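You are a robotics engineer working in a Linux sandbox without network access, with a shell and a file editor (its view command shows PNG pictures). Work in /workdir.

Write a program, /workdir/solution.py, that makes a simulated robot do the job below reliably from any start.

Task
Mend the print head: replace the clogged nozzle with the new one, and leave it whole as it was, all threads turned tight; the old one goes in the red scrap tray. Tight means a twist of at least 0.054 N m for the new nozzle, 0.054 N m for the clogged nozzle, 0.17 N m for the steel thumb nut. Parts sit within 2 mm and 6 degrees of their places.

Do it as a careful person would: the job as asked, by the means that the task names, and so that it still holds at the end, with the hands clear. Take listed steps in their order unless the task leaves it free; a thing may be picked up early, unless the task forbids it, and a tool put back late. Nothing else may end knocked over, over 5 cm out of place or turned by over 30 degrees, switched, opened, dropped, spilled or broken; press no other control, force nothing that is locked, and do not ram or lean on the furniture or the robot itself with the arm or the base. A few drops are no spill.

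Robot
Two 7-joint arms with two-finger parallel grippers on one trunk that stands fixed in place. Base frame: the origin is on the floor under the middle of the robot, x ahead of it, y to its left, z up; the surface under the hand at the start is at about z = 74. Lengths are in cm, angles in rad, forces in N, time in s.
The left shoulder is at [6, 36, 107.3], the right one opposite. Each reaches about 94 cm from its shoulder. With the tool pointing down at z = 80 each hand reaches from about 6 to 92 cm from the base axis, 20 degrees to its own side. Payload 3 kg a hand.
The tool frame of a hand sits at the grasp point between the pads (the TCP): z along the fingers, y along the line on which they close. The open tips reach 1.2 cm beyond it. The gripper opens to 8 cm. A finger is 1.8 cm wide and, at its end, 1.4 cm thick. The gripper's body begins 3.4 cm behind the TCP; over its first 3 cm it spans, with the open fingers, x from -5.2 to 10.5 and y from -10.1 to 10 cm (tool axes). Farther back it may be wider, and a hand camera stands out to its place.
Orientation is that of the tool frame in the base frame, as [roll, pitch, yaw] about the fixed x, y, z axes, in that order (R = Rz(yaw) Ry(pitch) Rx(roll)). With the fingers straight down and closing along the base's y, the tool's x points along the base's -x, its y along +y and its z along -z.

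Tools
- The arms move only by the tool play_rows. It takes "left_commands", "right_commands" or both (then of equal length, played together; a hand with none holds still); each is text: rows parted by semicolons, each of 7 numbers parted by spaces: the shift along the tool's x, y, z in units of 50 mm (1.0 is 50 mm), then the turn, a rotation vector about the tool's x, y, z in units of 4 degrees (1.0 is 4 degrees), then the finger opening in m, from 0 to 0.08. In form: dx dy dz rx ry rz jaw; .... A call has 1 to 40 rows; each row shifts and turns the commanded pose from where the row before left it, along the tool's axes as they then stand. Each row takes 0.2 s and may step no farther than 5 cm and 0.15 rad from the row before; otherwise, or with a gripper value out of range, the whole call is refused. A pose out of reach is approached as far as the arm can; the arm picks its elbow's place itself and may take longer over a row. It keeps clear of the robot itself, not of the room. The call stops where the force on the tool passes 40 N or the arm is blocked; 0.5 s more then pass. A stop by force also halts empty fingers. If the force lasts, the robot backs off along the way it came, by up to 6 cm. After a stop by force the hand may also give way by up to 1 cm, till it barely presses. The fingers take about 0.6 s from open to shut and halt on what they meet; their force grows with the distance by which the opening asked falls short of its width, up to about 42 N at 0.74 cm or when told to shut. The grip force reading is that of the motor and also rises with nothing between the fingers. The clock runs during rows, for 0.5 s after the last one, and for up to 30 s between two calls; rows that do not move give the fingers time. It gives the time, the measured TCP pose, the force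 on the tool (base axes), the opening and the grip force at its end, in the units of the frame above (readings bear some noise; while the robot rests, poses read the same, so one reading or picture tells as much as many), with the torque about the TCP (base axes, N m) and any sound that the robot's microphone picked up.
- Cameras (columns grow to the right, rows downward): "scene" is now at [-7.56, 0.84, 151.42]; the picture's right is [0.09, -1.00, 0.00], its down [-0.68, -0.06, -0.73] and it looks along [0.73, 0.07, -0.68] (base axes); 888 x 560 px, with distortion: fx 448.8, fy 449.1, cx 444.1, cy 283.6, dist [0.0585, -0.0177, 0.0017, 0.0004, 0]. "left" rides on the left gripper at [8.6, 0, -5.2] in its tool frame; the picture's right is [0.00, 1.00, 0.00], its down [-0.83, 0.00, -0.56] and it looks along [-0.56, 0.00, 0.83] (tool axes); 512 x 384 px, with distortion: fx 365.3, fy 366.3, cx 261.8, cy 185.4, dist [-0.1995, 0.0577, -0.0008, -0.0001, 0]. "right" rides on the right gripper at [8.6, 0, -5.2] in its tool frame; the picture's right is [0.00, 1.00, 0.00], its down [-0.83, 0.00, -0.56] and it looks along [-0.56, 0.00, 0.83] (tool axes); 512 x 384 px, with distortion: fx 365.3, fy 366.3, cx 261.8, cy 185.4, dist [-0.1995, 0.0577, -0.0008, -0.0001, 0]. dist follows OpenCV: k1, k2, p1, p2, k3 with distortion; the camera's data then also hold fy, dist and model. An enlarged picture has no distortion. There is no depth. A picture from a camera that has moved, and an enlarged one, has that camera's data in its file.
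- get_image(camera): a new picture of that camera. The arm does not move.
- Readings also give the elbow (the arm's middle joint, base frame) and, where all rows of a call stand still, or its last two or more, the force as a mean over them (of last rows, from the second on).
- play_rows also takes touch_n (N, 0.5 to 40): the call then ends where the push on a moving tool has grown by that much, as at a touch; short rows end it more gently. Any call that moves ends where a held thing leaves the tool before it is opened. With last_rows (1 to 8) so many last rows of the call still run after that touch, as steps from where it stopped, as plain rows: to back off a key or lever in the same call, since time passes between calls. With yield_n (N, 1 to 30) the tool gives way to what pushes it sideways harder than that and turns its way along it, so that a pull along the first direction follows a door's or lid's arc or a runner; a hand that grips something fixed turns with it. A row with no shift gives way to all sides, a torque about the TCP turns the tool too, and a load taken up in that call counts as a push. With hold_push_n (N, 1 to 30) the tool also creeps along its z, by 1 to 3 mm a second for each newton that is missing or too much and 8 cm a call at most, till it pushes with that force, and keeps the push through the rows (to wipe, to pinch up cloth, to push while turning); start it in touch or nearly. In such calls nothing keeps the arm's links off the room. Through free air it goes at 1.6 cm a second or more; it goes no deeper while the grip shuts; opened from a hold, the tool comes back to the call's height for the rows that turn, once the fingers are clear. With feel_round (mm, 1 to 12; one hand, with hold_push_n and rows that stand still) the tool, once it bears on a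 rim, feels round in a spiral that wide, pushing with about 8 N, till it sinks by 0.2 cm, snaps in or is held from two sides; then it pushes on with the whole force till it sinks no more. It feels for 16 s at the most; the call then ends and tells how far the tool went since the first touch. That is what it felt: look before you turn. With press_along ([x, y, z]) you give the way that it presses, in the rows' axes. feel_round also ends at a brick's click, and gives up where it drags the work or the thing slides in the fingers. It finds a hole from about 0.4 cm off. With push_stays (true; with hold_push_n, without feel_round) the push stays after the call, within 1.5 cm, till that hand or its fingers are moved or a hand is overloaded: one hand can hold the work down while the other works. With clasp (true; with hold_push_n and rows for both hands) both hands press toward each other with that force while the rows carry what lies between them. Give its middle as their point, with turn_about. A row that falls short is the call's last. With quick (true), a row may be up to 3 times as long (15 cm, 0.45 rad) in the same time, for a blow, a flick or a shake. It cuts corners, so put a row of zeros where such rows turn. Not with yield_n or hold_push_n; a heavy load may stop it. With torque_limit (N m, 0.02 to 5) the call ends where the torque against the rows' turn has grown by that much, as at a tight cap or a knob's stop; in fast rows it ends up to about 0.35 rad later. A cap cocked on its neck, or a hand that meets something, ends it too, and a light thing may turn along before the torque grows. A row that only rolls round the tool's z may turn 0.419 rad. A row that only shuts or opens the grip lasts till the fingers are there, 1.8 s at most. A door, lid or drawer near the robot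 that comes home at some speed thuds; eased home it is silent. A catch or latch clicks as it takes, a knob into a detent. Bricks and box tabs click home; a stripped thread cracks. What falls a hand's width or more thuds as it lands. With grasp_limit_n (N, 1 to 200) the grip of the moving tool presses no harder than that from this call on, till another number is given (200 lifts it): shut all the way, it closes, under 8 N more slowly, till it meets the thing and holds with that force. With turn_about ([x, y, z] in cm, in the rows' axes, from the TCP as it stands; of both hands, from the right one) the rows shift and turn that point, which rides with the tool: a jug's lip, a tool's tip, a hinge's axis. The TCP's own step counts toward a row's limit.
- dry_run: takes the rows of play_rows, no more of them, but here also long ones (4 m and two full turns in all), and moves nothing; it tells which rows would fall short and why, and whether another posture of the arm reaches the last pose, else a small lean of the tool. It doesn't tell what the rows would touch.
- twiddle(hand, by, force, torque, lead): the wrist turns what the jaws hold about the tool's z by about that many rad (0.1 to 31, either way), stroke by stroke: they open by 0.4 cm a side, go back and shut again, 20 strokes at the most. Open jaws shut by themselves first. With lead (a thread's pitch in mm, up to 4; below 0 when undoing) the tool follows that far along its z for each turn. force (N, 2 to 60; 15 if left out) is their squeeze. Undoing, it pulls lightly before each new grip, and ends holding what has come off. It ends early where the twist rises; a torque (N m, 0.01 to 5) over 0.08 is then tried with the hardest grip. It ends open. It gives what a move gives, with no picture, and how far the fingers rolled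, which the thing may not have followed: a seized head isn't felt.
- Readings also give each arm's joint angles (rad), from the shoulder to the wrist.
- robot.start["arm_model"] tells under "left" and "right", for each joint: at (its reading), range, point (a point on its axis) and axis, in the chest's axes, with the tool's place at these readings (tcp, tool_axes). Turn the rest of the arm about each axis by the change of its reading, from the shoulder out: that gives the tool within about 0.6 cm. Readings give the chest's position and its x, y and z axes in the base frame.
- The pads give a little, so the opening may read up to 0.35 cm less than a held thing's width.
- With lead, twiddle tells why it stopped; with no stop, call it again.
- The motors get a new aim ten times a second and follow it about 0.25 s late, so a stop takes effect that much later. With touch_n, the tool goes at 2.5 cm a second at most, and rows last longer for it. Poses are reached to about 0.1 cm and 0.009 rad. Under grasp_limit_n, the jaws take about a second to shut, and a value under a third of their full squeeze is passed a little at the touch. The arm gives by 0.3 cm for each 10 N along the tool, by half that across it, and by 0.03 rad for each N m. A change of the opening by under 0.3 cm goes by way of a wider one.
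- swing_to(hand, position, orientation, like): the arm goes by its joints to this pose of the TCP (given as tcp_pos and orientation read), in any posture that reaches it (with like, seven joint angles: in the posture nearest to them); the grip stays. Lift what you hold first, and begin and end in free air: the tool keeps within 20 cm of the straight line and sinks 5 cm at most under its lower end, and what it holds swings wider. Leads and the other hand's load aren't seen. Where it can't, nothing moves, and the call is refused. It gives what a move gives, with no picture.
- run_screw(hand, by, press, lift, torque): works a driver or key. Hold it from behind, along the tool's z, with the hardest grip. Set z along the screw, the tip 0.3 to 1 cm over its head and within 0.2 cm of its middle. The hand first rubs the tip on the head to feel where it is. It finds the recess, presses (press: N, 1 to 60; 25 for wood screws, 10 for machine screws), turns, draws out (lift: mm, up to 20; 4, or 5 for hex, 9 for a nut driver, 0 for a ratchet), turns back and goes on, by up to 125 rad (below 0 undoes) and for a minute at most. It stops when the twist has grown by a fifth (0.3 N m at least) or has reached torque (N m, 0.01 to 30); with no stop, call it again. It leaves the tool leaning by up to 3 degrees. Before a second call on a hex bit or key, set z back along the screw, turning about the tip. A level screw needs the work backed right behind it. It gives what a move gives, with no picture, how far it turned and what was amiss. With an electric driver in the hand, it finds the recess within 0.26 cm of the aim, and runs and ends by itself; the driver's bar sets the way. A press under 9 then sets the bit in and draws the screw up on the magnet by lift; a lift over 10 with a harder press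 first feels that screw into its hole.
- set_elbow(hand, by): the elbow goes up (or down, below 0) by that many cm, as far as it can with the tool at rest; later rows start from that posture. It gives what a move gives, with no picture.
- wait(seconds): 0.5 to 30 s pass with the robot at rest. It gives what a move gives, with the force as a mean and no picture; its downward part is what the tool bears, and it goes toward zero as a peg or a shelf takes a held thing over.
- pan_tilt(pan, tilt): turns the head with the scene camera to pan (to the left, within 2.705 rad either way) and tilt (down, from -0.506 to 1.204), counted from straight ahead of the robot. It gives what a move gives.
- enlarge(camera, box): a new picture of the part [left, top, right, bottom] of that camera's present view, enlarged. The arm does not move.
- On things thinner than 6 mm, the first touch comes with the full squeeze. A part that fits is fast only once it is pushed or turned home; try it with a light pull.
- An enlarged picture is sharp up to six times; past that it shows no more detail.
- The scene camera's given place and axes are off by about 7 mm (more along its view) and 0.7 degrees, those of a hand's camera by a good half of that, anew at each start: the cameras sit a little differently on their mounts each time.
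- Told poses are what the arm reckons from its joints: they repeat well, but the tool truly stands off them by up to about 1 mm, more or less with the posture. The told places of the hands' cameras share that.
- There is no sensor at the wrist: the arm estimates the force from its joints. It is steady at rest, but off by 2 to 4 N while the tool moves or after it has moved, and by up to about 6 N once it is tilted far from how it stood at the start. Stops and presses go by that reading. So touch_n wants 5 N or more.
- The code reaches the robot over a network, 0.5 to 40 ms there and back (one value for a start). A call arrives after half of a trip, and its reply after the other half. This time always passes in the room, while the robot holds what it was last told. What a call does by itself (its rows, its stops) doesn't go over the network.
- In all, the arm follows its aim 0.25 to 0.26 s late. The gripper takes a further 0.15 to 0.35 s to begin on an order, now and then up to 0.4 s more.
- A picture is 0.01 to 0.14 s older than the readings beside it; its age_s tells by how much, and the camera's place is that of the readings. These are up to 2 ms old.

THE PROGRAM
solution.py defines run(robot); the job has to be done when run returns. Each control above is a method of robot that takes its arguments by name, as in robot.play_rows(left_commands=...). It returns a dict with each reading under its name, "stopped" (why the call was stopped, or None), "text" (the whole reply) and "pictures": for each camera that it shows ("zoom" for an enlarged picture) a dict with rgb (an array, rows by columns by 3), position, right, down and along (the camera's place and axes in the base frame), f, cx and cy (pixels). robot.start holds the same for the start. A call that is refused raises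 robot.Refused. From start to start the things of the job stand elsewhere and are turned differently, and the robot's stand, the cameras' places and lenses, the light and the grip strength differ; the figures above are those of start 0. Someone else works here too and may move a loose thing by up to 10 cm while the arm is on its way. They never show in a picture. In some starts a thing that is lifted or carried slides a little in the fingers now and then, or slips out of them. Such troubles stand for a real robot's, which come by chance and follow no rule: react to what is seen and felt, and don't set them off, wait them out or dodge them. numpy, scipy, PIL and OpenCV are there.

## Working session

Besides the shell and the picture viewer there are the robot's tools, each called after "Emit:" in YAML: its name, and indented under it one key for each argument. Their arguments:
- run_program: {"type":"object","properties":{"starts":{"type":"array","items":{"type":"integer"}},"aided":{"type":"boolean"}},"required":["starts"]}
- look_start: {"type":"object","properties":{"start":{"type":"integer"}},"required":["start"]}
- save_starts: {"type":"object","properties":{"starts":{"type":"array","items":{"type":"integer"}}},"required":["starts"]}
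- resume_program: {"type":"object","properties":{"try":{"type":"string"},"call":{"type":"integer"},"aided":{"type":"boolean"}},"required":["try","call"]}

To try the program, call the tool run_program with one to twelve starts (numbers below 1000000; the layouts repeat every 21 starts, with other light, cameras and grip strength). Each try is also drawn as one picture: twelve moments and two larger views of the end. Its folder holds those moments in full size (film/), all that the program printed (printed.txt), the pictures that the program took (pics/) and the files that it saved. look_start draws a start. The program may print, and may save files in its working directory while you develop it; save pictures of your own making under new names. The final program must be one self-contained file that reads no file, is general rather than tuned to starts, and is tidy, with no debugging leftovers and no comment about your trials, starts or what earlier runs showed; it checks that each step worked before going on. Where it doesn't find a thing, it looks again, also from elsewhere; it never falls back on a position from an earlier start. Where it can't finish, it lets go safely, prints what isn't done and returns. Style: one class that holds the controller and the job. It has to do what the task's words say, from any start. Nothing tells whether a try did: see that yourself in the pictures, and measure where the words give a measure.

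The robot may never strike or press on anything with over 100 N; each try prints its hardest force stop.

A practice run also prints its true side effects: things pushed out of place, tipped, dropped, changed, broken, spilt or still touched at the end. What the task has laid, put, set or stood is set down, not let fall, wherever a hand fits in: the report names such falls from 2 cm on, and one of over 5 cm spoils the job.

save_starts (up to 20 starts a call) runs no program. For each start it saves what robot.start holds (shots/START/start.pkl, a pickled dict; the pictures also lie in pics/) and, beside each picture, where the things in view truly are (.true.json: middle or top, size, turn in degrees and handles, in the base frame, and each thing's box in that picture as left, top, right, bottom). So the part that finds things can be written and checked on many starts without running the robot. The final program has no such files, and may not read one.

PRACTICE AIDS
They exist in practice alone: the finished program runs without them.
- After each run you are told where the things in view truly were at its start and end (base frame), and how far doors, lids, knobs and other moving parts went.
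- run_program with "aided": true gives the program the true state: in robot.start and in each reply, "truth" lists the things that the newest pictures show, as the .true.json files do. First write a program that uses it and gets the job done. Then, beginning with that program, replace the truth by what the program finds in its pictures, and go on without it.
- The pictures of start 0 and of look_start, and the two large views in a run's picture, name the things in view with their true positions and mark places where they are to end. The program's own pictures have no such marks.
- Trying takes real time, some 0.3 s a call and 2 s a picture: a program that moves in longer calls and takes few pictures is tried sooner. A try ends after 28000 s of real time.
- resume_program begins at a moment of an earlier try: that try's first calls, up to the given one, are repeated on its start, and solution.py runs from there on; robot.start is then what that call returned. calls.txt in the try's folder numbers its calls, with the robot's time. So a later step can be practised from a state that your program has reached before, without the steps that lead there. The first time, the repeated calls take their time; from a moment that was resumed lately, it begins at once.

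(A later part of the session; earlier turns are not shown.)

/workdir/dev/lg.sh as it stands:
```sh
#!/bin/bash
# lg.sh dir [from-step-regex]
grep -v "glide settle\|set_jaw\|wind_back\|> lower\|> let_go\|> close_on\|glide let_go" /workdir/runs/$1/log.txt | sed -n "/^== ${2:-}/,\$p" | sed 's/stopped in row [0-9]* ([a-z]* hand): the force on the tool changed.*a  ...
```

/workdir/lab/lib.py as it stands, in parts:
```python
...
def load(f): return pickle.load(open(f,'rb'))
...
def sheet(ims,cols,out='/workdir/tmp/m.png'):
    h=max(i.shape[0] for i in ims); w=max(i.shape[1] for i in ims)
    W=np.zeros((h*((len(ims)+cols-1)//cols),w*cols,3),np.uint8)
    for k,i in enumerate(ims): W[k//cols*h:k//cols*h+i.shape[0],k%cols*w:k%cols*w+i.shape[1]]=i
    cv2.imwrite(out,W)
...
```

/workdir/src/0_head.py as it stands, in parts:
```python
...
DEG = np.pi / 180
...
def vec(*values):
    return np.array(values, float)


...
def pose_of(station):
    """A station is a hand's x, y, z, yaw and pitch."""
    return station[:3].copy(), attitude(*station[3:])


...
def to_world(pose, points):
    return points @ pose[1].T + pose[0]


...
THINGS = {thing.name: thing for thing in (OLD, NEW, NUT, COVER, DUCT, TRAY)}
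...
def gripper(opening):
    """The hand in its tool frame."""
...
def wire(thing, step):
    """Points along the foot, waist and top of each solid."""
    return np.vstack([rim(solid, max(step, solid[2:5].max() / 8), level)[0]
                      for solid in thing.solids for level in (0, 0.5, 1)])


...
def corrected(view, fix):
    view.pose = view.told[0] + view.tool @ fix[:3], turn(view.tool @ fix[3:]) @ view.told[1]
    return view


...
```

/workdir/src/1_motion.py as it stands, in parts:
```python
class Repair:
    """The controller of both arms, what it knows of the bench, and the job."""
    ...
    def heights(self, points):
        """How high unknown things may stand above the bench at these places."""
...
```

Emit:
run_program:
  starts: [1,2,5,7,10,12,14,20]
  aided: true

```text
start 1: the program ran to its end; ended at 637 s after 317 calls; force stops 0; side effects: none; picture: runs/021_start1/film.png
truly, at the start (base frame, cm): cooling duct middle [76.4, 5.2, 81.2], turned -90.0 degrees; new nozzle middle [66.4, 17.8, 76.0], turned -64.0 degrees; silicone heater cover middle [76.0, 6.0, 80.7], turned -90.0 degrees; steel thumb nut middle [76.0, 1.0, 81.5], turned -90.0 degrees; clogged nozzle middle [76.0, 6.0, 80.4], turned -90.0 degrees; red scrap tray top [77.0, 21.5, 74.4], turned -90.0 degrees; printed plant pot middle [65.0, -24.0, 76.4], turned -90.0 degrees; printed impeller middle [65.0, -33.0, 75.3], turned -70.0 degrees; shipping label middle [84.2, -29.3, 81.5], turned -45.0 degrees; label feeder middle [86.1, -27.4, 77.7], turned -45.0 degrees; red scrap tray middle [77.0, 21.5, 75.2], turned -90.0 degrees; small shipping carton left bottom flap middle [64.5, -48.0, 74.8], turned to 0.0 degrees (shut 90.0, open 0.0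); small shipping carton left wall middle [73.0, -48.0, 74.8], turned to 2.0 degrees (shut 90.0, open 0.0); small shipping carton front bottom flap middle [64.1, -51.5, 74.2], turned to 0.0 degrees (shut 90.0, open 0.0)
truly, at the end (base frame, cm): cooling duct middle [76.5, 5.2, 81.2], turned -90.0 degrees; new nozzle middle [76.0, 6.0, 80.4], turned -69.0 degrees; silicone heater cover middle [76.0, 6.0, 80.7], turned -94.0 degrees; steel thumb nut middle [76.0, 1.0, 81.5], turned -69.0 degrees; clogged nozzle middle [76.7, 20.6, 75.1], turned -85.0 degrees; red scrap tray top [76.9, 21.5, 74.4], turned -90.0 degrees; small shipping carton left bottom flap middle [64.5, -48.0, 74.8], turned to 0.0 degrees (shut 90.0, open 0.0)
truly, parts that move: small shipping carton left bottom flap turns from 90 (shut) to 0 (open) degrees: 0 at the start, 0 to 0 on the way, 0 at the end; small shipping carton left wall turns from 90 (shut) to 0 (open) degrees: 2 at the start, 2 to 2 on the way, 2 at the end; small shipping carton front bottom flap turns from 90 (shut) to 0 (open) degrees: 0 at the start, 0 to 0 on the way, 0 at the end
done #317 t637 real 882

start 2: the program ran to its end; ended at 405 s after 244 calls; force stops 0; side effects: none; picture: runs/021_start2/film.png
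truly, at the start (base frame, cm): cooling duct middle [76.4, -9.8, 81.2], turned -90.0 degrees; new nozzle middle [92.1, -30.4, 76.0], turned -131.0 degrees; silicone heater cover middle [76.0, -9.0, 80.7], turned -90.0 degrees; steel thumb nut middle [76.0, -14.0, 81.5], turned -90.0 degrees; clogged nozzle middle [76.0, -9.0, 80.4], turned -90.0 degrees; red scrap tray top [77.0, 6.5, 74.4], turned -90.0 degrees; printed plant pot middle [65.0, -39.0, 76.4], turned -90.0 degrees; red scrap tray middle [77.0, 6.5, 75.2], turned -90.0 degrees; printed impeller middle [65.0, -48.0, 75.3], turned -70.0 degrees
truly, at the end (base frame, cm): cooling duct middle [63.0, -22.4, 75.0], turned -92.0 degrees; new nozzle middle [92.1, -30.4, 76.0], turned -131.0 degrees; silicone heater cover middle [63.7, 0.5, 75.1], turned -91.0 degrees; steel thumb nut middle [63.9, -9.6, 74.9], turned -40.0 degrees; clogged nozzle middle [75.9, 6.1, 75.2], turned 101.0 degrees; red scrap tray top [77.0, 6.5, 74.4], turned -90.0 degrees; label feeder middle [86.1, -42.4, 77.7], turned -45.0 degrees; leaflet middle [105.9, -5.6, 87.3], turned -96.0 degrees; printed plant pot middle [65.0, -39.0, 76.4], turned -90.0 degrees; printed impeller middle [65.0, -48.0, 75.3], turned -70.0 degrees; red scrap tray middle [77.0, 6.5, 75.2], turned -90.0 degrees
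truly, parts that move: small shipping carton left bottom flap turns from 90 (shut) to 0 (open) degrees: 0 at the start, 0 to 0 on the way, 0 at the end; small shipping carton left wall turns from 90 (shut) to 0 (open) degrees: 2 at the start, 2 to 2 on the way, 2 at the end; small shipping carton front bottom flap turns from 90 (shut) to 0 (open) degrees: 0 at the start, 0 to 0 on the way, 0 at the end; small shipping carton left top flap turns from 90 (shut) to 0 (open) degrees: 0 at the start, 0 to 0 on the way, 0 at the end; small shipping carton front top flap turns from 90 (shut) to 0 (open) degrees: 0 at the start, 0 to 0 on the way, 0 at the end
FAILED put on the new nozzle #244 RuntimeError('the new nozzle does not go into its seat')

start 5: the program ran to its end; ended at 628 s after 325 calls; force stops 1, the hardest at 40 N; side effects: none; picture: runs/021_start5/film.png
truly, at the start (base frame, cm): cooling duct middle [61.0, -16.5, 81.2], turned -45.0 degrees; new nozzle middle [86.5, -19.0, 76.0], turned -90.0 degrees; silicone heater cover middle [60.1, -16.3, 80.7], turned -45.0 degrees; steel thumb nut middle [63.6, -19.8, 81.5], turned -45.0 degrees; clogged nozzle middle [60.1, -16.3, 80.4], turned -45.0 degrees; red scrap tray top [72.6, -10.5, 74.4], turned -67.0 degrees; leaflet middle [84.2, 4.2, 87.3], turned -44.0 degrees; red scrap tray middle [72.6, -10.5, 75.2], turned -67.0 degrees; printed plant pot middle [73.5, -45.3, 76.4], turned -45.0 degrees
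truly, at the end (base frame, cm): cooling duct middle [61.0, -16.5, 81.2], turned -46.0 degrees; new nozzle middle [60.1, -16.3, 80.4], turned -76.0 degrees; silicone heater cover middle [60.1, -16.3, 80.7], turned -15.0 degrees; steel thumb nut middle [63.6, -19.8, 81.5], turned 18.0 degrees; clogged nozzle middle [71.8, -11.6, 75.1], turned 106.0 degrees; red scrap tray top [72.7, -10.5, 74.4], turned -67.0 degrees
truly, parts that move: small shipping carton left top flap turns from 90 (shut) to 0 (open) degrees: 0 at the start, 0 to 0 on the way, 0 at the end; small shipping carton front top flap turns from 90 (shut) to 0 (open) degrees: 0 at the start, 0 to 0 on the way, 0 at the end; small shipping carton left wall turns from 90 (shut) to 0 (open) degrees: 2 at the start, 2 to 2 on the way, 2 at the end
done #325 t628 real 819

start 7: the program ran to its end; ended at 449 s after 263 calls; force stops 0; side effects: none; picture: runs/021_start7/film.png
truly, at the start (base frame, cm): cooling duct middle [76.4, 10.2, 81.2], turned -90.0 degrees; new nozzle middle [87.4, 20.5, 76.0], turned -51.0 degrees; silicone heater cover middle [76.0, 11.0, 80.7], turned -90.0 degrees; steel thumb nut middle [76.0, 6.0, 81.5], turned -90.0 degrees; clogged nozzle middle [76.0, 11.0, 80.4], turned -90.0 degrees; red scrap tray top [77.0, 26.5, 74.4], turned -90.0 degrees; printed plant pot middle [65.0, -19.0, 76.4], turned -90.0 degrees; printed impeller middle [65.0, -28.0, 75.3], turned -70.0 degrees; red scrap tray middle [77.0, 26.5, 75.2], turned -90.0 degrees; shipping label middle [84.2, -24.3, 81.5], turned -45.0 degrees
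truly, at the end (base frame, cm): cooling duct middle [64.6, -1.6, 75.0], turned -90.0 degrees; new nozzle middle [65.3, 27.4, 74.8], turned -144.0 degrees; silicone heater cover middle [65.7, 19.1, 75.3], turned -139.0 degrees; steel thumb nut middle [64.9, 10.5, 75.2], turned -38.0 degrees; clogged nozzle middle [75.6, 26.2, 75.2], turned 88.0 degrees; red scrap tray top [77.0, 26.5, 74.4], turned -90.0 degrees; red scrap tray middle [77.0, 26.5, 75.2], turned -90.0 degrees; leaflet middle [102.8, 16.4, 87.3], turned -91.0 degrees; small shipping carton left bottom flap middle [64.5, -43.0, 74.8], turned to 0.0 degrees (shut 90.0, open 0.0); small shipping carton front bottom flap middle [64.1, -46.5, 74.2], turned to 0.0 degrees (shut 90.0, open 0.0)
truly, parts that move: small shipping carton left bottom flap turns from 90 (shut) to 0 (open) degrees: 0 at the start, 0 to 0 on the way, 0 at the end; small shipping carton front bottom flap turns from 90 (shut) to 0 (open) degrees: 0 at the start, 0 to 0 on the way, 0 at the end; small shipping carton left wall turns from 90 (shut) to 0 (open) degrees: 2 at the start, 2 to 2 on the way, 2 at the end
FAILED put on the new nozzle #263 RuntimeError('the new nozzle does not go into its seat')

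start 10: the program ran to its end; ended at 341 s after 138 calls; force stops 0; side effects: none; picture: runs/021_start10/film.png
truly, at the start (base frame, cm): cooling duct middle [76.4, 5.2, 81.2], turned -90.0 degrees; new nozzle middle [80.7, 3.0, 76.6], turned -95.0 degrees; silicone heater cover middle [76.0, 6.0, 80.7], turned -90.0 degrees; steel thumb nut middle [76.0, 1.0, 81.5], turned -90.0 degrees; clogged nozzle middle [76.0, 6.0, 80.4], turned -90.0 degrees; red scrap tray top [77.0, 21.5, 74.4], turned -90.0 degrees; printed plant pot middle [65.0, -24.0, 76.4], turned -90.0 degrees; shipping label middle [84.2, -29.3, 81.5], turned -45.0 degrees; printed impeller middle [65.0, -33.0, 75.3], turned -70.0 degrees; label feeder middle [86.1, -27.4, 77.7], turned -45.0 degrees; red scrap tray middle [77.0, 21.5, 75.2], turned -90.0 degrees; small shipping carton left bottom flap middle [64.5, -48.0, 74.8], turned to 0.0 degrees (shut 90.0, open 0.0)
truly, at the end (base frame, cm): cooling duct middle [64.5, -6.8, 75.0], turned -90.0 degrees; new nozzle middle [80.7, 3.0, 76.6], turned -95.0 degrees; silicone heater cover middle [63.9, 16.0, 75.1], turned -95.0 degrees; steel thumb nut middle [64.0, 5.8, 74.9], turned -36.0 degrees; clogged nozzle middle [75.7, 21.2, 75.1], turned 106.0 degrees; red scrap tray top [77.0, 21.5, 74.4], turned -90.0 degrees
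truly, parts that move: small shipping carton left bottom flap turns from 90 (shut) to 0 (open) degrees: 0 at the start, 0 to 0 on the way, 0 at the end; small shipping carton left wall turns from 90 (shut) to 0 (open) degrees: 2 at the start, 2 to 2 on the way, 2 at the end
FAILED put on the new nozzle #138 RuntimeError('there is no room to take the new nozzle')

start 12: the program ran to its end; ended at 619 s after 312 calls; force stops 1, the hardest at 40 N; side effects: none; picture: runs/021_start12/film.png
truly, at the start (base frame, cm): cooling duct middle [68.0, -9.4, 81.2], turned -45.0 degrees; new nozzle middle [85.3, -11.5, 76.0], turned 30.0 degrees; silicone heater cover middle [67.2, -9.2, 80.7], turned -45.0 degrees; steel thumb nut middle [70.7, -12.7, 81.5], turned -45.0 degrees; clogged nozzle middle [67.2, -9.2, 80.4], turned -45.0 degrees; red scrap tray top [75.8, -3.2, 74.4], turned 131.0 degrees; leaflet middle [85.4, 14.4, 87.3], turned -39.0 degrees; red scrap tray middle [75.8, -3.2, 75.2], turned 131.0 degrees; printed plant pot middle [80.6, -38.2, 76.4], turned -45.0 degrees
truly, at the end (base frame, cm): cooling duct middle [68.0, -9.4, 81.2], turned -45.0 degrees; new nozzle middle [67.2, -9.2, 80.4], turned 10.0 degrees; silicone heater cover middle [67.2, -9.2, 80.7], turned 15.0 degrees; steel thumb nut middle [70.7, -12.7, 81.5], turned 7.0 degrees; clogged nozzle middle [74.0, -4.0, 75.2], turned 102.0 degrees; red scrap tray top [75.8, -3.3, 74.4], turned 131.0 degrees
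truly, parts that move: small shipping carton left top flap turns from 90 (shut) to 0 (open) degrees: 0 at the start, 0 to 0 on the way, 0 at the end; small shipping carton left wall turns from 90 (shut) to 0 (open) degrees: 2 at the start, 2 to 2 on the way, 2 at the end; small shipping carton front top flap turns from 90 (shut) to 0 (open) degrees: 0 at the start, 0 to 0 on the way, 0 at the end
done #312 t619 real 795

start 14: the program ran to its end; ended at 872 s after 550 calls; force stops 0; side effects: none; picture: runs/021_start14/film.png
truly, at the start (base frame, cm): cooling duct middle [76.4, 5.2, 81.2], turned -90.0 degrees; new nozzle middle [92.4, -13.4, 76.0], turned -5.0 degrees; silicone heater cover middle [76.0, 6.0, 80.7], turned -90.0 degrees; steel thumb nut middle [76.0, 1.0, 81.5], turned -90.0 degrees; clogged nozzle middle [76.0, 6.0, 80.4], turned -90.0 degrees; red scrap tray top [77.0, 21.5, 74.4], turned -90.0 degrees; printed plant pot middle [65.0, -24.0, 76.4], turned -90.0 degrees; printed impeller middle [65.0, -33.0, 75.3], turned -70.0 degrees; shipping label middle [84.2, -29.3, 81.5], turned -45.0 degrees; label feeder middle [86.1, -27.4, 77.7], turned -45.0 degrees; red scrap tray middle [77.0, 21.5, 75.2], turned -90.0 degrees; small shipping carton left bottom flap middle [64.5, -48.0, 74.8], turned to 0.0 degrees (shut 90.0, open 0.0); small shipping carton left wall middle [73.0, -48.0, 74.8], turned to 2.0 degrees (shut 90.0, open 0.0); small shipping carton front bottom flap middle [64.1, -51.5, 74.2], turned to 0.0 degrees (shut 90.0, open 0.0); small shipping carton left top flap middle [81.5, -48.0, 74.8], turned to 0.0 degrees (shut 90.0, open 0.0); small shipping carton middle [73.0, -51.5, 74.2], turned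 -90.0 degrees
truly, at the end (base frame, cm): cooling duct middle [65.2, -6.9, 75.0], turned -88.0 degrees; new nozzle middle [76.0, 6.0, 80.4], turned -1.0 degrees; silicone heater cover middle [76.0, 6.0, 80.7], turned -93.0 degrees; steel thumb nut middle [64.2, 6.4, 74.9], turned -32.0 degrees; clogged nozzle middle [76.7, 21.3, 75.2], turned 87.0 degrees; red scrap tray top [76.9, 21.5, 74.4], turned -90.0 degrees; printed plant pot middle [65.0, -24.0, 76.4], turned -90.0 degrees; printed impeller middle [65.0, -33.0, 75.3], turned -70.0 degrees; red scrap tray middle [76.9, 21.5, 75.2], turned -90.0 degrees; label feeder middle [86.1, -27.4, 77.7], turned -45.0 degrees; shipping label middle [84.2, -29.3, 81.5], turned -45.0 degrees; small shipping carton left bottom flap middle [64.5, -48.0, 74.8], turned to 0.0 degrees (shut 90.0, open 0.0); small shipping carton left wall middle [73.0, -48.0, 74.8], turned to 2.0 degrees (shut 90.0, open 0.0); leaflet middle [105.9, 10.3, 87.3], turned -92.0 degrees
truly, parts that move: small shipping carton left bottom flap turns from 90 (shut) to 0 (open) degrees: 0 at the start, 0 to 0 on the way, 0 at the end; small shipping carton left wall turns from 90 (shut) to 0 (open) degrees: 2 at the start, 2 to 2 on the way, 2 at the end; small shipping carton front bottom flap turns from 90 (shut) to 0 (open) degrees: 0 at the start, 0 to 0 on the way, 0 at the end; small shipping carton left top flap turns from 90 (shut) to 0 (open) degrees: 0 at the start, 0 to 0 on the way, 0 at the end; small shipping carton front top flap turns from 90 (shut) to 0 (open) degrees: 0 at the start, 0 to 0 on the way, 0 at the end
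FAILED put on the cooling duct #550 RuntimeError('the cooling duct does not go into its seat')

start 20: the program ran to its end; ended at 136 s after 43 calls; force stops 0; side effects: none; picture: runs/021_start20/film.png
truly, at the start (base frame, cm): cooling duct middle [81.4, 10.2, 81.2], turned -90.0 degrees; new nozzle middle [77.3, 12.3, 76.6], turned -53.0 degrees; silicone heater cover middle [81.0, 11.0, 80.7], turned -90.0 degrees; steel thumb nut middle [81.0, 6.0, 81.5], turned -90.0 degrees; clogged nozzle middle [81.0, 11.0, 80.4], turned -90.0 degrees; red scrap tray top [82.0, 26.5, 74.4], turned -90.0 degrees; printed plant pot middle [70.0, -19.0, 76.4], turned -90.0 degrees; printed impeller middle [70.0, -28.0, 75.3], turned -70.0 degrees
truly, at the end (base frame, cm): cooling duct middle [81.4, 10.3, 81.2], turned -90.0 degrees; new nozzle middle [77.3, 12.3, 76.6], turned -53.0 degrees; silicone heater cover middle [81.0, 11.0, 80.7], turned -90.0 degrees; steel thumb nut middle [81.0, 6.0, 81.7], turned -26.0 degrees; clogged nozzle middle [81.0, 11.0, 80.4], turned -90.0 degrees; red scrap tray top [82.0, 26.5, 74.4], turned -90.0 degrees; red scrap tray middle [82.0, 26.5, 75.2], turned -90.0 degrees; leaflet middle [106.5, 14.4, 87.3], turned -93.0 degrees; printed plant pot middle [70.0, -19.0, 76.4], turned -90.0 degrees; label feeder middle [91.1, -22.4, 77.7], turned -45.0 degrees; shipping label middle [89.2, -24.3, 81.5], turned -45.0 degrees; printed impeller middle [70.0, -28.0, 75.3], turned -70.0 degrees
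FAILED take off the thumb nut #42 Refused('row 1 steps farther than a row can; nothing moved')
```

```bash
cd /workdir; dev/lg.sh 021_start20 0 210 | tail -60
```

```text
 #8 t60 travel calibrate [78.93, 10.86, 91.03] F [1.0, 1.9, -2.0] w 4.0 
 search calibrate head 0.47
 fit calibrate head v9 0.70 moved [ 0.2 -0.01 0.06] [80.66 10.7 78.31] yaw -90 tilt 1.1 
 #10 t64 travel calibrate [80.61, 8.72, 87.5] F [1.0, 2.5, -1.0] w 4.0 
 search calibrate head 0.43
 fit calibrate head v11 0.77 moved [-0.07 0.13 -0.08] [81.1 10.76 78.17] yaw -90 tilt 0.4 
 #12 t70 travel calibrate [80.6, 8.67, 87.51] F [0.5, 0.3, -0.9] w 4.0 
 search calibrate head 0.35
 fit calibrate head v13 0.76 moved [-0.12 -0.13 0.11] [80.65 11.18 78.36] yaw -90 tilt 1.3 
 #14 t74 travel calibrate [80.57, 8.73, 87.49] F [0.5, 1.8, -0.8] w 4.0 
 search calibrate head 0.38
 fit calibrate head v15 0.77 moved [-0.12 -0.12 -0.02] [81.03 11.29 78.23] yaw -90 tilt 1.5 
 fix [0.1 0.08 0.12] [-0.82 -0.65 -0.17] head [80.9 10.96 74. ] 0.13
 > touch_head #15 t74
 #17 t82 travel touch_head [80.54, 6.08, 85.63] F [1.1, 1.8, -1.4] w 0.2 
 #18 t85 glide lower [80.53, 6.09, 83.76] F [-0.2, 1.5, -0.3] w 0.2 TOUCH 
 < lower 0.060000000000002274
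 #19 t86 glide touch_head [80.54, 6.1, 85.68] F [2.4, 0.9, -0.9] w 0.2 
 fix [0.1 0.08 0.06] [-0.82 -0.65 -0.17] head [80.9 10.96 74.06] 0.13
== 1 take off the thumb nut #19 t86 real 182
 > unscrew #19 t86 thumb nut
 #21 t89 travel approach_seat [80.93, 5.96, 85.98] F [0.6, 0.7, -0.7] w 3.11 
 fit check_head head v22 0.78 moved [-0.01 0.07 0. ] [80.9 11.02 78.31] yaw -90 tilt 0.0 
 #24 t93 glide lower [80.86, 6.1, 82.59] F [0.2, 0.0, -0.7] w 3.11 
 < lower 0.030000000000015348
 #27 t97 stroke unscrew [81.13, 5.97, 82.57] F [18.7, -5.8, -1.3] w 2.27 
 #29 t102 stroke unscrew [81.09, 5.99, 82.48] F [21.3, -5.6, -1.0] w 2.27 
 #31 t107 stroke unscrew [81.04, 6.04, 82.56] F [17.4, -3.0, -0.9] w 2.27 
 #33 t113 stroke unscrew [81.08, 6.02, 82.56] F [18.7, -5.2, -0.2] w 2.32 
 #35 t118 stroke unscrew [81.02, 6.05, 82.65] F [10.8, -3.5, -1.1] w 2.27 
 #37 t123 stroke unscrew [81.05, 6.01, 82.69] F [16.0, -4.7, -1.7] w 2.27 
 #39 t128 stroke unscrew [81.08, 6.0, 82.71] F [17.3, -6.7, -1.0] w 2.3 
 #41 t134 stroke unscrew [81.07, 5.99, 82.82] F [13.7, -2.9, -1.8] w 2.27 
Traceback (most recent call last):
 File "solution.py", line 1291, in run
 try: step()
 ~~~~^^
 File "solution.py", line 1172, in take_off
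 self.unscrew(part)
 ~~~~~~~~~~~~^^^^^^
 File "solution.py", line 1268, in f
 r = getattr(Repair, name)(s, *a, **k)
 File "solution.py", line 1087, in unscrew
 self.stroke(part, 1, min(count * step, thread))
 ~~~~~~~~~~~^^^^^^^^^^^^^^^^^^^^^^^^^^^^^^^^^^^^
 File "solution.py", line 1062, in stroke
 self.play(way, [part.opening] + [0.0] * (len(way) - 1), grasp_limit_n=part.wrench)
 ~~~~~~~~~^^^^^^^^^^^^^^^^^^^^^^^^^^^^^^^^^^^^^^^^^^^^^^^^^^^^^^^^^^^^^^^^^^^^^^^^^
 File "solution.py", line 532, in play
 self.now = self.robot.play_rows(**{self.hand + '_commands': ';'.join(rows[first:first + 40])}, **options)
 ~~~~~~~~~~~~~~~~~~~~^^^^^^^^^^^^^^^^^^^^^^^^^^^^^^^^^^^^^^^^^^^^^^^^^^^^^^^^^^^^^^^^^^^^^^^^^^
 File "solution.py", line 1219, in g
 o = f(**kw); s.n += 1; s.t = o.get('time', s.t)
Refused: row 1 steps farther than a row can; nothing moved
```

```bash
cd /workdir && dev/lg.sh 021_start2 5 210 | head -60
```

```text
== 5 put on the new nozzle #143 t308 real 456
 > pick_up #143 t308 new nozzle
 choose pick_up 15552 right [ 92.02 -30.08 77.13] yaw 145 pitch 45 cost 2.69 room [3. 1.65 0.38] spare 1.6 1.0s
 #145 t314 travel pick_up [91.91, -30.06, 85.19] F [0.0, 0.1, 0.0] w 2.29 
 search close_look new nozzle 0.50
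 fit close_look new nozzle v146 0.90 moved [0.09 0.04 0. ] [ 91.92 -30.42 75.96] yaw -90 tilt 0.0 TRUE ([92.1, -30.4, 76.0], -131.0, 0)
 choose pick_up 7776 right [ 91.37 -30.04 77.13] yaw 145 pitch 45 cost 2.38 room [3. 1.65 0.82] spare 2.2 0.2s
 #148 t317 travel pick_up [91.29, -30.01, 80.73] F [0.5, 0.6, 0.9] w 2.29 
 search close_look new nozzle 0.40
 fit close_look new nozzle v149 0.87 moved [ 0.06 -0.07 0. ] [ 92.03 -30.43 75.96] yaw -90 tilt 0.0 TRUE ([92.1, -30.4, 76.0], -131.0, 0)
 #152 t320 glide lower [91.45, -29.94, 79.08] F [0.6, 0.0, -0.9] w 2.29 TOUCH 
 #153 t321 glide lower [91.43, -29.91, 79.0] F [0.5, 0.8, -1.3] w 2.29 TOUCH 
 < lower 1.8682485578727892
 #155 t323 glide pick_up [91.47, -30.18, 81.09] F [1.4, 0.3, -0.8] w 2.29 
 < pick_up False
 > pick_up #155 t323 new nozzle
 choose pick_up 15552 right [ 91.48 -30.04 77.13] yaw 145 pitch 45 cost 2.38 room [3. 1.65 0.82] spare 2.1 0.7s
 #157 t325 travel pick_up [91.5, -30.2, 85.12] F [0.1, -0.6, -2.0] w 2.29 
 search close_look new nozzle 0.46
 fit close_look new nozzle v159 0.86 moved [ 0.06 -0.01 0. ] [ 91.93 -30.54 75.96] yaw -90 tilt 0.0 TRUE ([92.1, -30.4, 76.0], -131.0, 0)
 choose pick_up 7776 right [ 91.38 -30.15 77.13] yaw 145 pitch 45 cost 2.38 room [3. 1.65 0.82] spare 2.2 0.2s
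 #161 t328 travel pick_up [91.45, -30.15, 80.7] F [-1.5, -0.1, -0.1] w 2.29 
 search close_look new nozzle 0.43
 fit close_look new nozzle v162 0.84 moved [ 0.02 -0.06 0. ] [ 91.98 -30.43 75.96] yaw -90 tilt 0.0 TRUE ([92.1, -30.4, 76.0], -131.0, 0)
 #165 t332 glide lower [91.43, -30.09, 79.14] F [0.9, 0.1, -0.9] w 2.29 TOUCH 
 #166 t333 glide lower [91.39, -30.06, 79.0] F [-0.7, 0.5, 0.6] w 2.29 TOUCH 
 #167 t334 glide lower [91.36, -29.94, 79.04] F [-0.9, 1.9, 0.9] w 2.29 TOUCH 
 < lower 1.9082485578727955
 #169 t335 glide pick_up [91.5, -30.11, 81.07] F [0.3, -0.7, -0.9] w 2.29 
 < pick_up False
 > pick_up #169 t335 new nozzle
 choose pick_up 15552 right [ 91.43 -30.04 77.13] yaw 145 pitch 45 cost 2.38 room [3. 1.65 0.82] spare 2.1 1.3s
 #171 t338 travel pick_up [91.49, -30.19, 85.08] F [-0.5, 1.0, -0.3] w 2.29 
 search close_look new nozzle 0.46
 fit close_look new nozzle v173 0.87 moved [-0.01 0.01 0. ] [ 91.92 -30.48 75.96] yaw -90 tilt 0.0 TRUE ([92.1, -30.4, 76.0], -131.0, 0)
 choose pick_up 7776 right [ 91.37 -30.1 77.13] yaw 145 pitch 45 cost 2.38 room [3. 1.65 0.82] spare 2.2 0.2s
 #175 t342 travel pick_up [91.4, -30.06, 80.64] F [0.8, -0.3, -0.6] w 2.29 
 search close_look new nozzle 0.37
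 fit close_look new nozzle v176 0.86 moved [ 0.11 -0.07 0. ] [ 92.02 -30.44 75.96] yaw -90 tilt 0.0 TRUE ([92.1, -30.4, 76.0], -131.0, 0)
 #179 t345 glide lower [91.46, -29.96, 79.12] F [0.0, 0.5, 0.8] w 2.29 TOUCH 
 #180 t346 glide lower [91.38, -30.01, 79.05] F [-2.1, 0.3, 0.4] w 2.29 TOUCH 
 < lower 1.9182485578727864
 #182 t348 glide pick_up [91.47, -30.07, 81.09] F [0.2, 0.4, -1.2] w 2.29 
 < pick_up False
 > pick_up #182 t348 new nozzle
 choose pick_up 15552 right [ 91.47 -30.06 77.13] yaw 145 pitch 45 cost 2.38 room [3. 1.65 0.82] spare 2.1 0.8s
 #184 t350 travel pick_up [91.47, -30.09, 85.11] F [0.8, -1.7, -1.2] w 2.29 
 search close_look new nozzle 0.47
 fit close_look new nozzle v185 0.90 moved [0.01 0.06 0. ] [ 91.93 -30.52 75.96] yaw -90 tilt 0.0 TRUE ([92.1, -30.4, 76.0], -131.0, 0)
 choose pick_up 7776 right [ 91.38 -30.13 77.13] yaw 145 pitch 45 cost 2.38 room [3. 1.65 0.82] spare 2.2 0.2s
 #187 t352 travel pick_up [91.48, -30.13, 80.67] F [0.0, 0.3, -0.1] w 2.29 
 search close_look new nozzle 0.43
 fit close_look new nozzle v188 0.83 moved [ 0.04 -0.06 0. ] [ 92. -30.4 75.96] yaw -90 tilt 0.0 TRUE ([92.1, -30.4, 76.0], -131.0, 0)
 #191 t356 glide lower [91.43, -30.07, 79.08] F [-5.2, 1.0, 3.4] w 2.29 TOUCH 
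 #192 t357 glide lower [91.41, -30.03, 79.04] F [-0.5, -1.1, -0.5] w 2.29 TOUCH 
 < lower 1.9082485578727955
 #194 t358 glide pick_up [91.45, -30.06, 81.1] F [0.8, 0.4, -2.5] w 2.29 
 < pick_up False
 > pick_up #194 t358 new nozzle
 choose pick_up 15552 right [ 91.45 -30.01 77.13] yaw 145 pitch 45 cost 2.38 room [3. 1.65 0.82] spare 2.1 1.0s
```

```bash
cd /workdir && cat lab/lib.py; cat tmp/mont.py; ls runs/021_start2 | head -20; ls runs/021_start2/pics | tail; grep -n "152\|153" runs/021_start2/calls.txt | cut -c1-400
```

```text
import pickle,time,sys
exec(open('/workdir/src/0_head.py').read())
np.set_printoptions(precision=2,suppress=True,linewidth=160)
def load(f): return pickle.load(open(f,'rb'))
def draw(v,thing,pose,im=None,s=2,col=(0,255,0),step=.12):
    if im is None: im=cv2.resize(np.ascontiguousarray(v.rgb[...,::-1]),None,fx=s,fy=s,interpolation=cv2.INTER_CUBIC)
    P,T=visible_edges(v,thing,pose,step)
    for u in project(v,to_world(pose,P)):
        if np.abs(u).max()<5000: cv2.circle(im,tuple(np.round(((u+.5)*s-.5)*16).astype(int)),12,col,-1,cv2.LINE_AA,4)
    return im
def sheet(ims,cols,out='/workdir/tmp/m.png'):
    h=max(i.shape[0] for i in ims); w=max(i.shape[1] for i in ims)
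    W=np.zeros((h*((len(ims)+cols-1)//cols),w*cols,3),np.uint8)
    for k,i in enumerate(ims): W[k//cols*h:k//cols*h+i.shape[0],k%cols*w:k%cols*w+i.shape[1]]=i
    cv2.imwrite(out,W)
def tr(T,n):
    for t in T:
        if n in t['name'] and ('centre' in t or 'top' in t): return t
import sys
from PIL import Image, ImageDraw
out=sys.argv[1]; cols=int(sys.argv[2]); w=int(sys.argv[3]); fs=sys.argv[4:]
ims=[Image.open(f).convert('RGB') for f in fs]
ims=[im.resize((w,int(im.height*w/im.width)),Image.LANCZOS) for im in ims]
h=max(i.height for i in ims)
W=Image.new('RGB',(w*cols,h*((len(ims)+cols-1)//cols)))
for i,(im,f) in enumerate(zip(ims,fs)):
    ImageDraw.Draw(im).text((3,3),'/'.join(f.split('/')[-2:]),fill=(255,255,0))
    W.paste(im,((i%cols)*w,(i//cols)*h))
W.save(out)
calls.txt
film
film.png
fit_105_heater.pkl
fit_113_print.pkl
fit_139_scrap.pkl
fit_146_new.pkl
fit_149_new.pkl
fit_14_print.pkl
fit_159_new.pkl
fit_162_new.pkl
fit_16_print.pkl
fit_173_new.pkl
fit_176_new.pkl
fit_185_new.pkl
fit_188_new.pkl
fit_18_print.pkl
fit_197_new.pkl
fit_200_new.pkl
fit_209_new.pkl
247_zoom.json
247_zoom.png
257_zoom.json
257_zoom.png
260_zoom.json
260_zoom.png
271_zoom.json
271_zoom.png
274_zoom.json
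274_zoom.png
66:66 153.3 s play_rows
152:152 319.9 s play_rows
153:153 321.0 s play_rows
```

View /workdir/runs/021_start2/film.png

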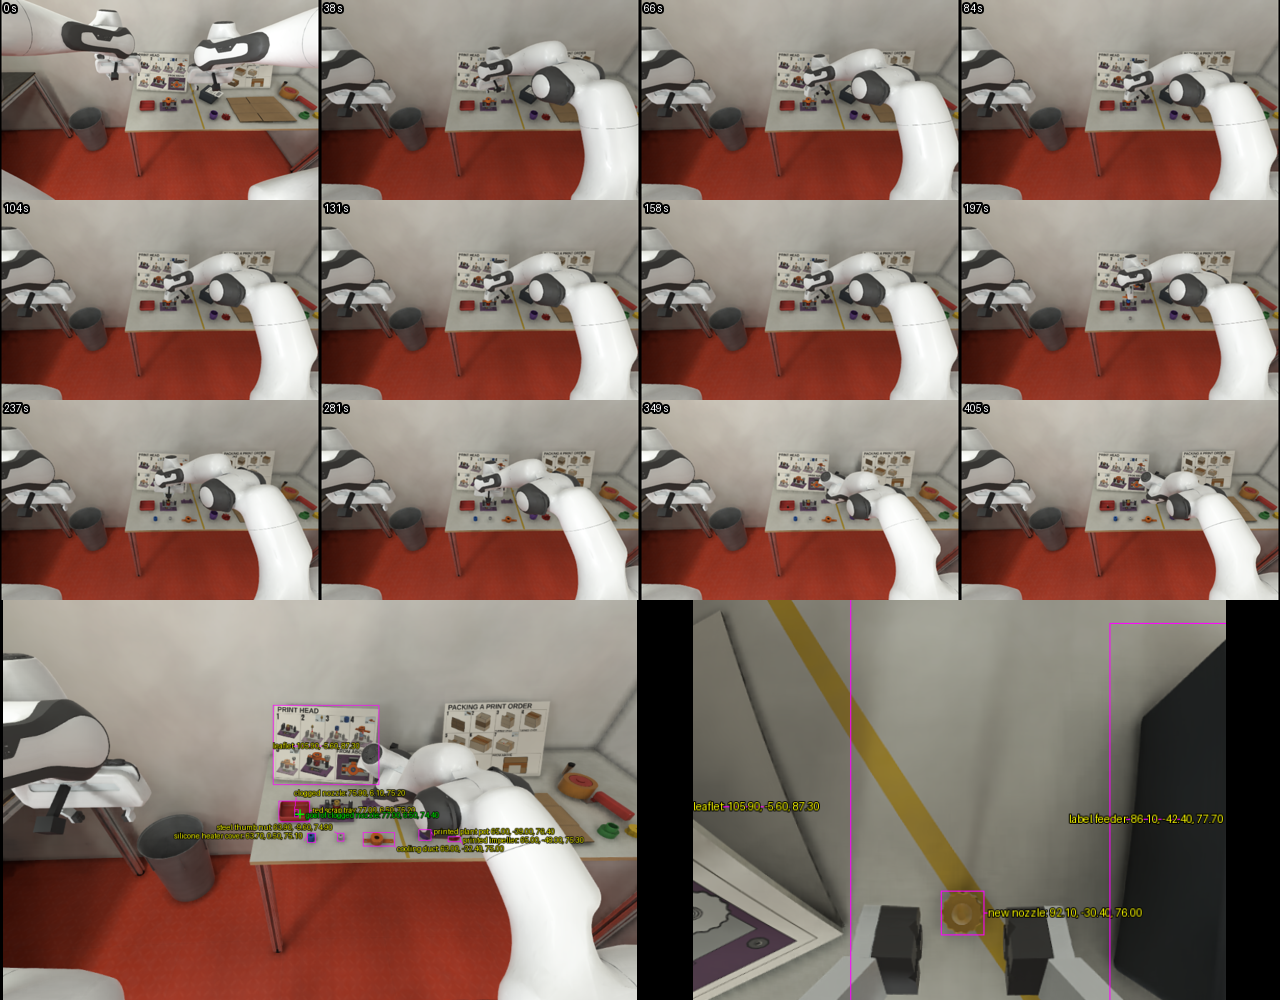

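```bash
cd /workdir && cat >> lab/lib.py <<'E'
import glob
def V(path):
    d=load(path); rgb=cv2.imdecode(d['jpg'],1)[...,::-1].copy()
    v=Record(rgb=rgb,tone=cv2.GaussianBlur(np.sqrt(rgb.astype(np.float32)),(0,0),1),tool=d['tool'],told=d['told'],f=d['f'],centre=d['centre'],blockers=d['blockers'],d=d)
    return corrected(v,d['fix'])
def job(run,step):
    g=globals()
    if 'Repair' not in g: exec(''.join(open(f).read() for f in sorted(glob.glob('/workdir/src/[1-9]_*.py'))),g)
    n,st=load(f'/workdir/runs/{run}/state_{step}.pkl'); j=Repair.__new__(Repair); vars(j).update(st); j.mounted=[THINGS[k] for k in j.mounted]
    j.now={'chest position':[0,0,107.3]}
    return j
def chartim(j,x0=55,x1=115,y0=-55,y1=45,s=10):
    X,Y=np.meshgrid(np.arange(x1,x0,-1/s),np.arange(y1,y0,-1/s),indexing='ij')
    h=j.heights(np.c_[X.ravel(),Y.ravel(),0*X.ravel()]).reshape(X.shape)
    im=cv2.applyColorMap(np.uint8(np.clip(h*16,0,255)),cv2.COLORMAP_TURBO)
    return im,lambda p:(int((y1-p[1])*s),int((x1-p[0])*s))
E
cat > lab/t1.py <<'E'
from lib import *
j=job('021_start2',5)
im,P=chartim(j)
st=vec(91.43,-30.0,79.05,145*DEG,45*DEG)
pts=to_world(pose_of(st),wire(gripper(2.3),.5))
for p in pts:
    if p[2]<86: cv2.circle(im,P(p),1,(255,255,255) if p[2]<82.5 else (0,0,0),-1)
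v=j.chart.view
a=cv2.resize(v.rgb[...,::-1].copy(),None,fx=1,fy=1)
sheet([im,a],1)
print(v.rgb.shape)
for t in load('/workdir/shots/2/start.pkl').get('truth',[]): print(t)
import json
for t in json.load(open(glob.glob('/workdir/shots/2/pics/*scene.true.json')[0])): 
    if 'feeder' in t['name'] or 'leaf' in t['name'] or 'label' in t['name']: print(t)
E
cd lab && python3 t1.py
```

```text
(562, 888, 3)Traceback (most recent call last):
  File "/workdir/lab/t1.py", line 15, in <module>
    if 'feeder' in t['name'] or 'leaf' in t['name'] or 'label' in t['name']: print(t)
                   ~^^^^^^^^
TypeError: string indices must be integers, not 'str'
```

View /workdir/tmp/m.png

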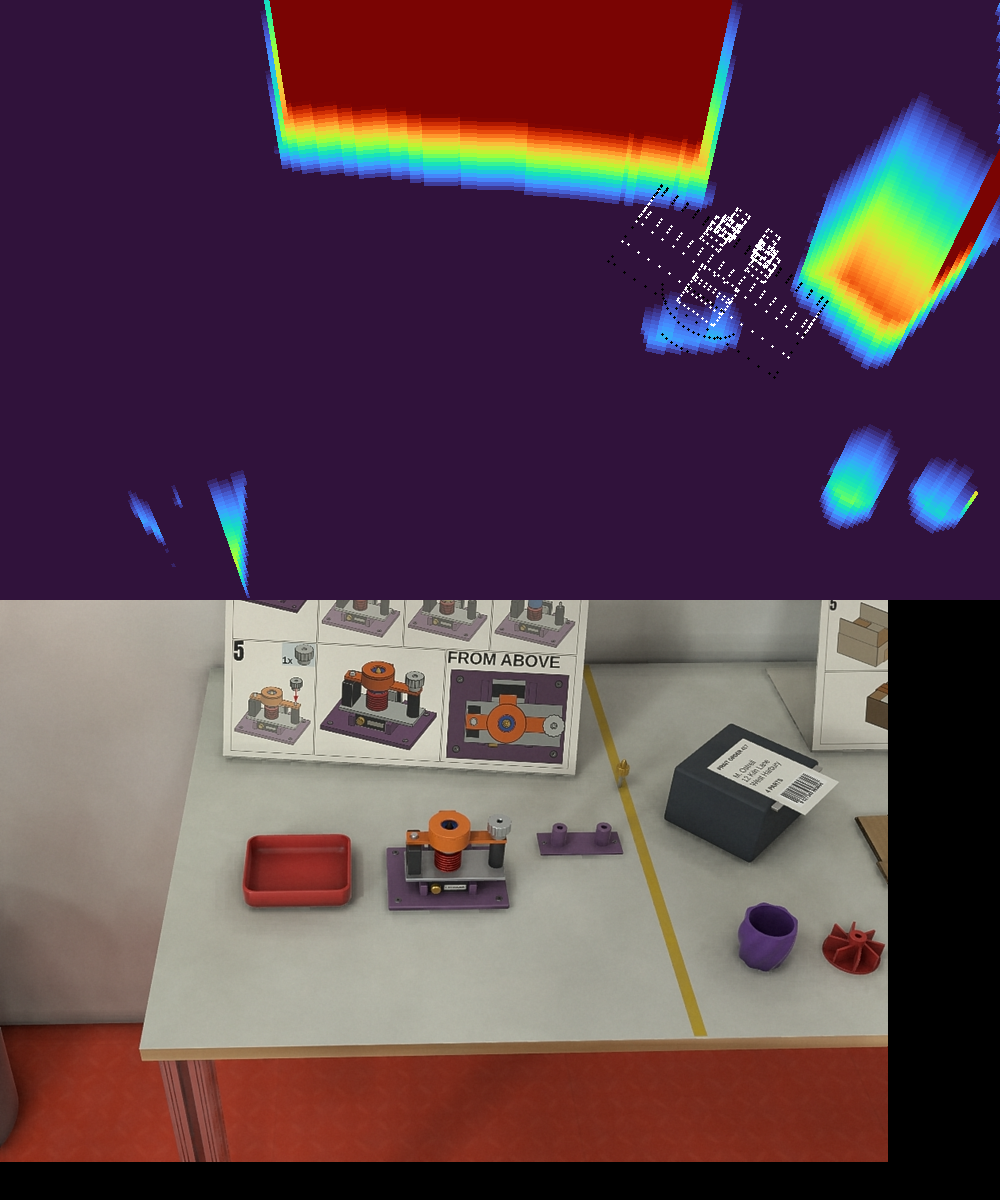

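```bash
cd /workdir && python3 -c "
import json,glob
for s in (2,14):
  d=json.load(open(glob.glob(f'shots/{s}/pics/*scene.true.json')[0])); print(d.keys())
  for k,v in d.items():
    if isinstance(v,list):
      for t in v:
        if any(w in t['name'] for w in ('feeder','leaf','label')): print(t)
"
```

```text
dict_keys(['time_s', 'things'])
dict_keys(['time_s', 'things'])
{'name': 'shipping label', 'centre': [84.2, -29.3, 81.5], 'size': [7.6, 11.4, 0.0], 'yaw': -45.0, 'tilt': 0, 'foot_top_z': [81.4, 81.6], 'box': [536, 264, 581, 287]}
{'name': 'label feeder', 'centre': [86.1, -27.4, 77.7], 'size': [12.0, 11.8, 7.5], 'yaw': -45.0, 'tilt': 0, 'foot_top_z': [74.0, 81.5], 'box': [521, 258, 577, 302]}
```

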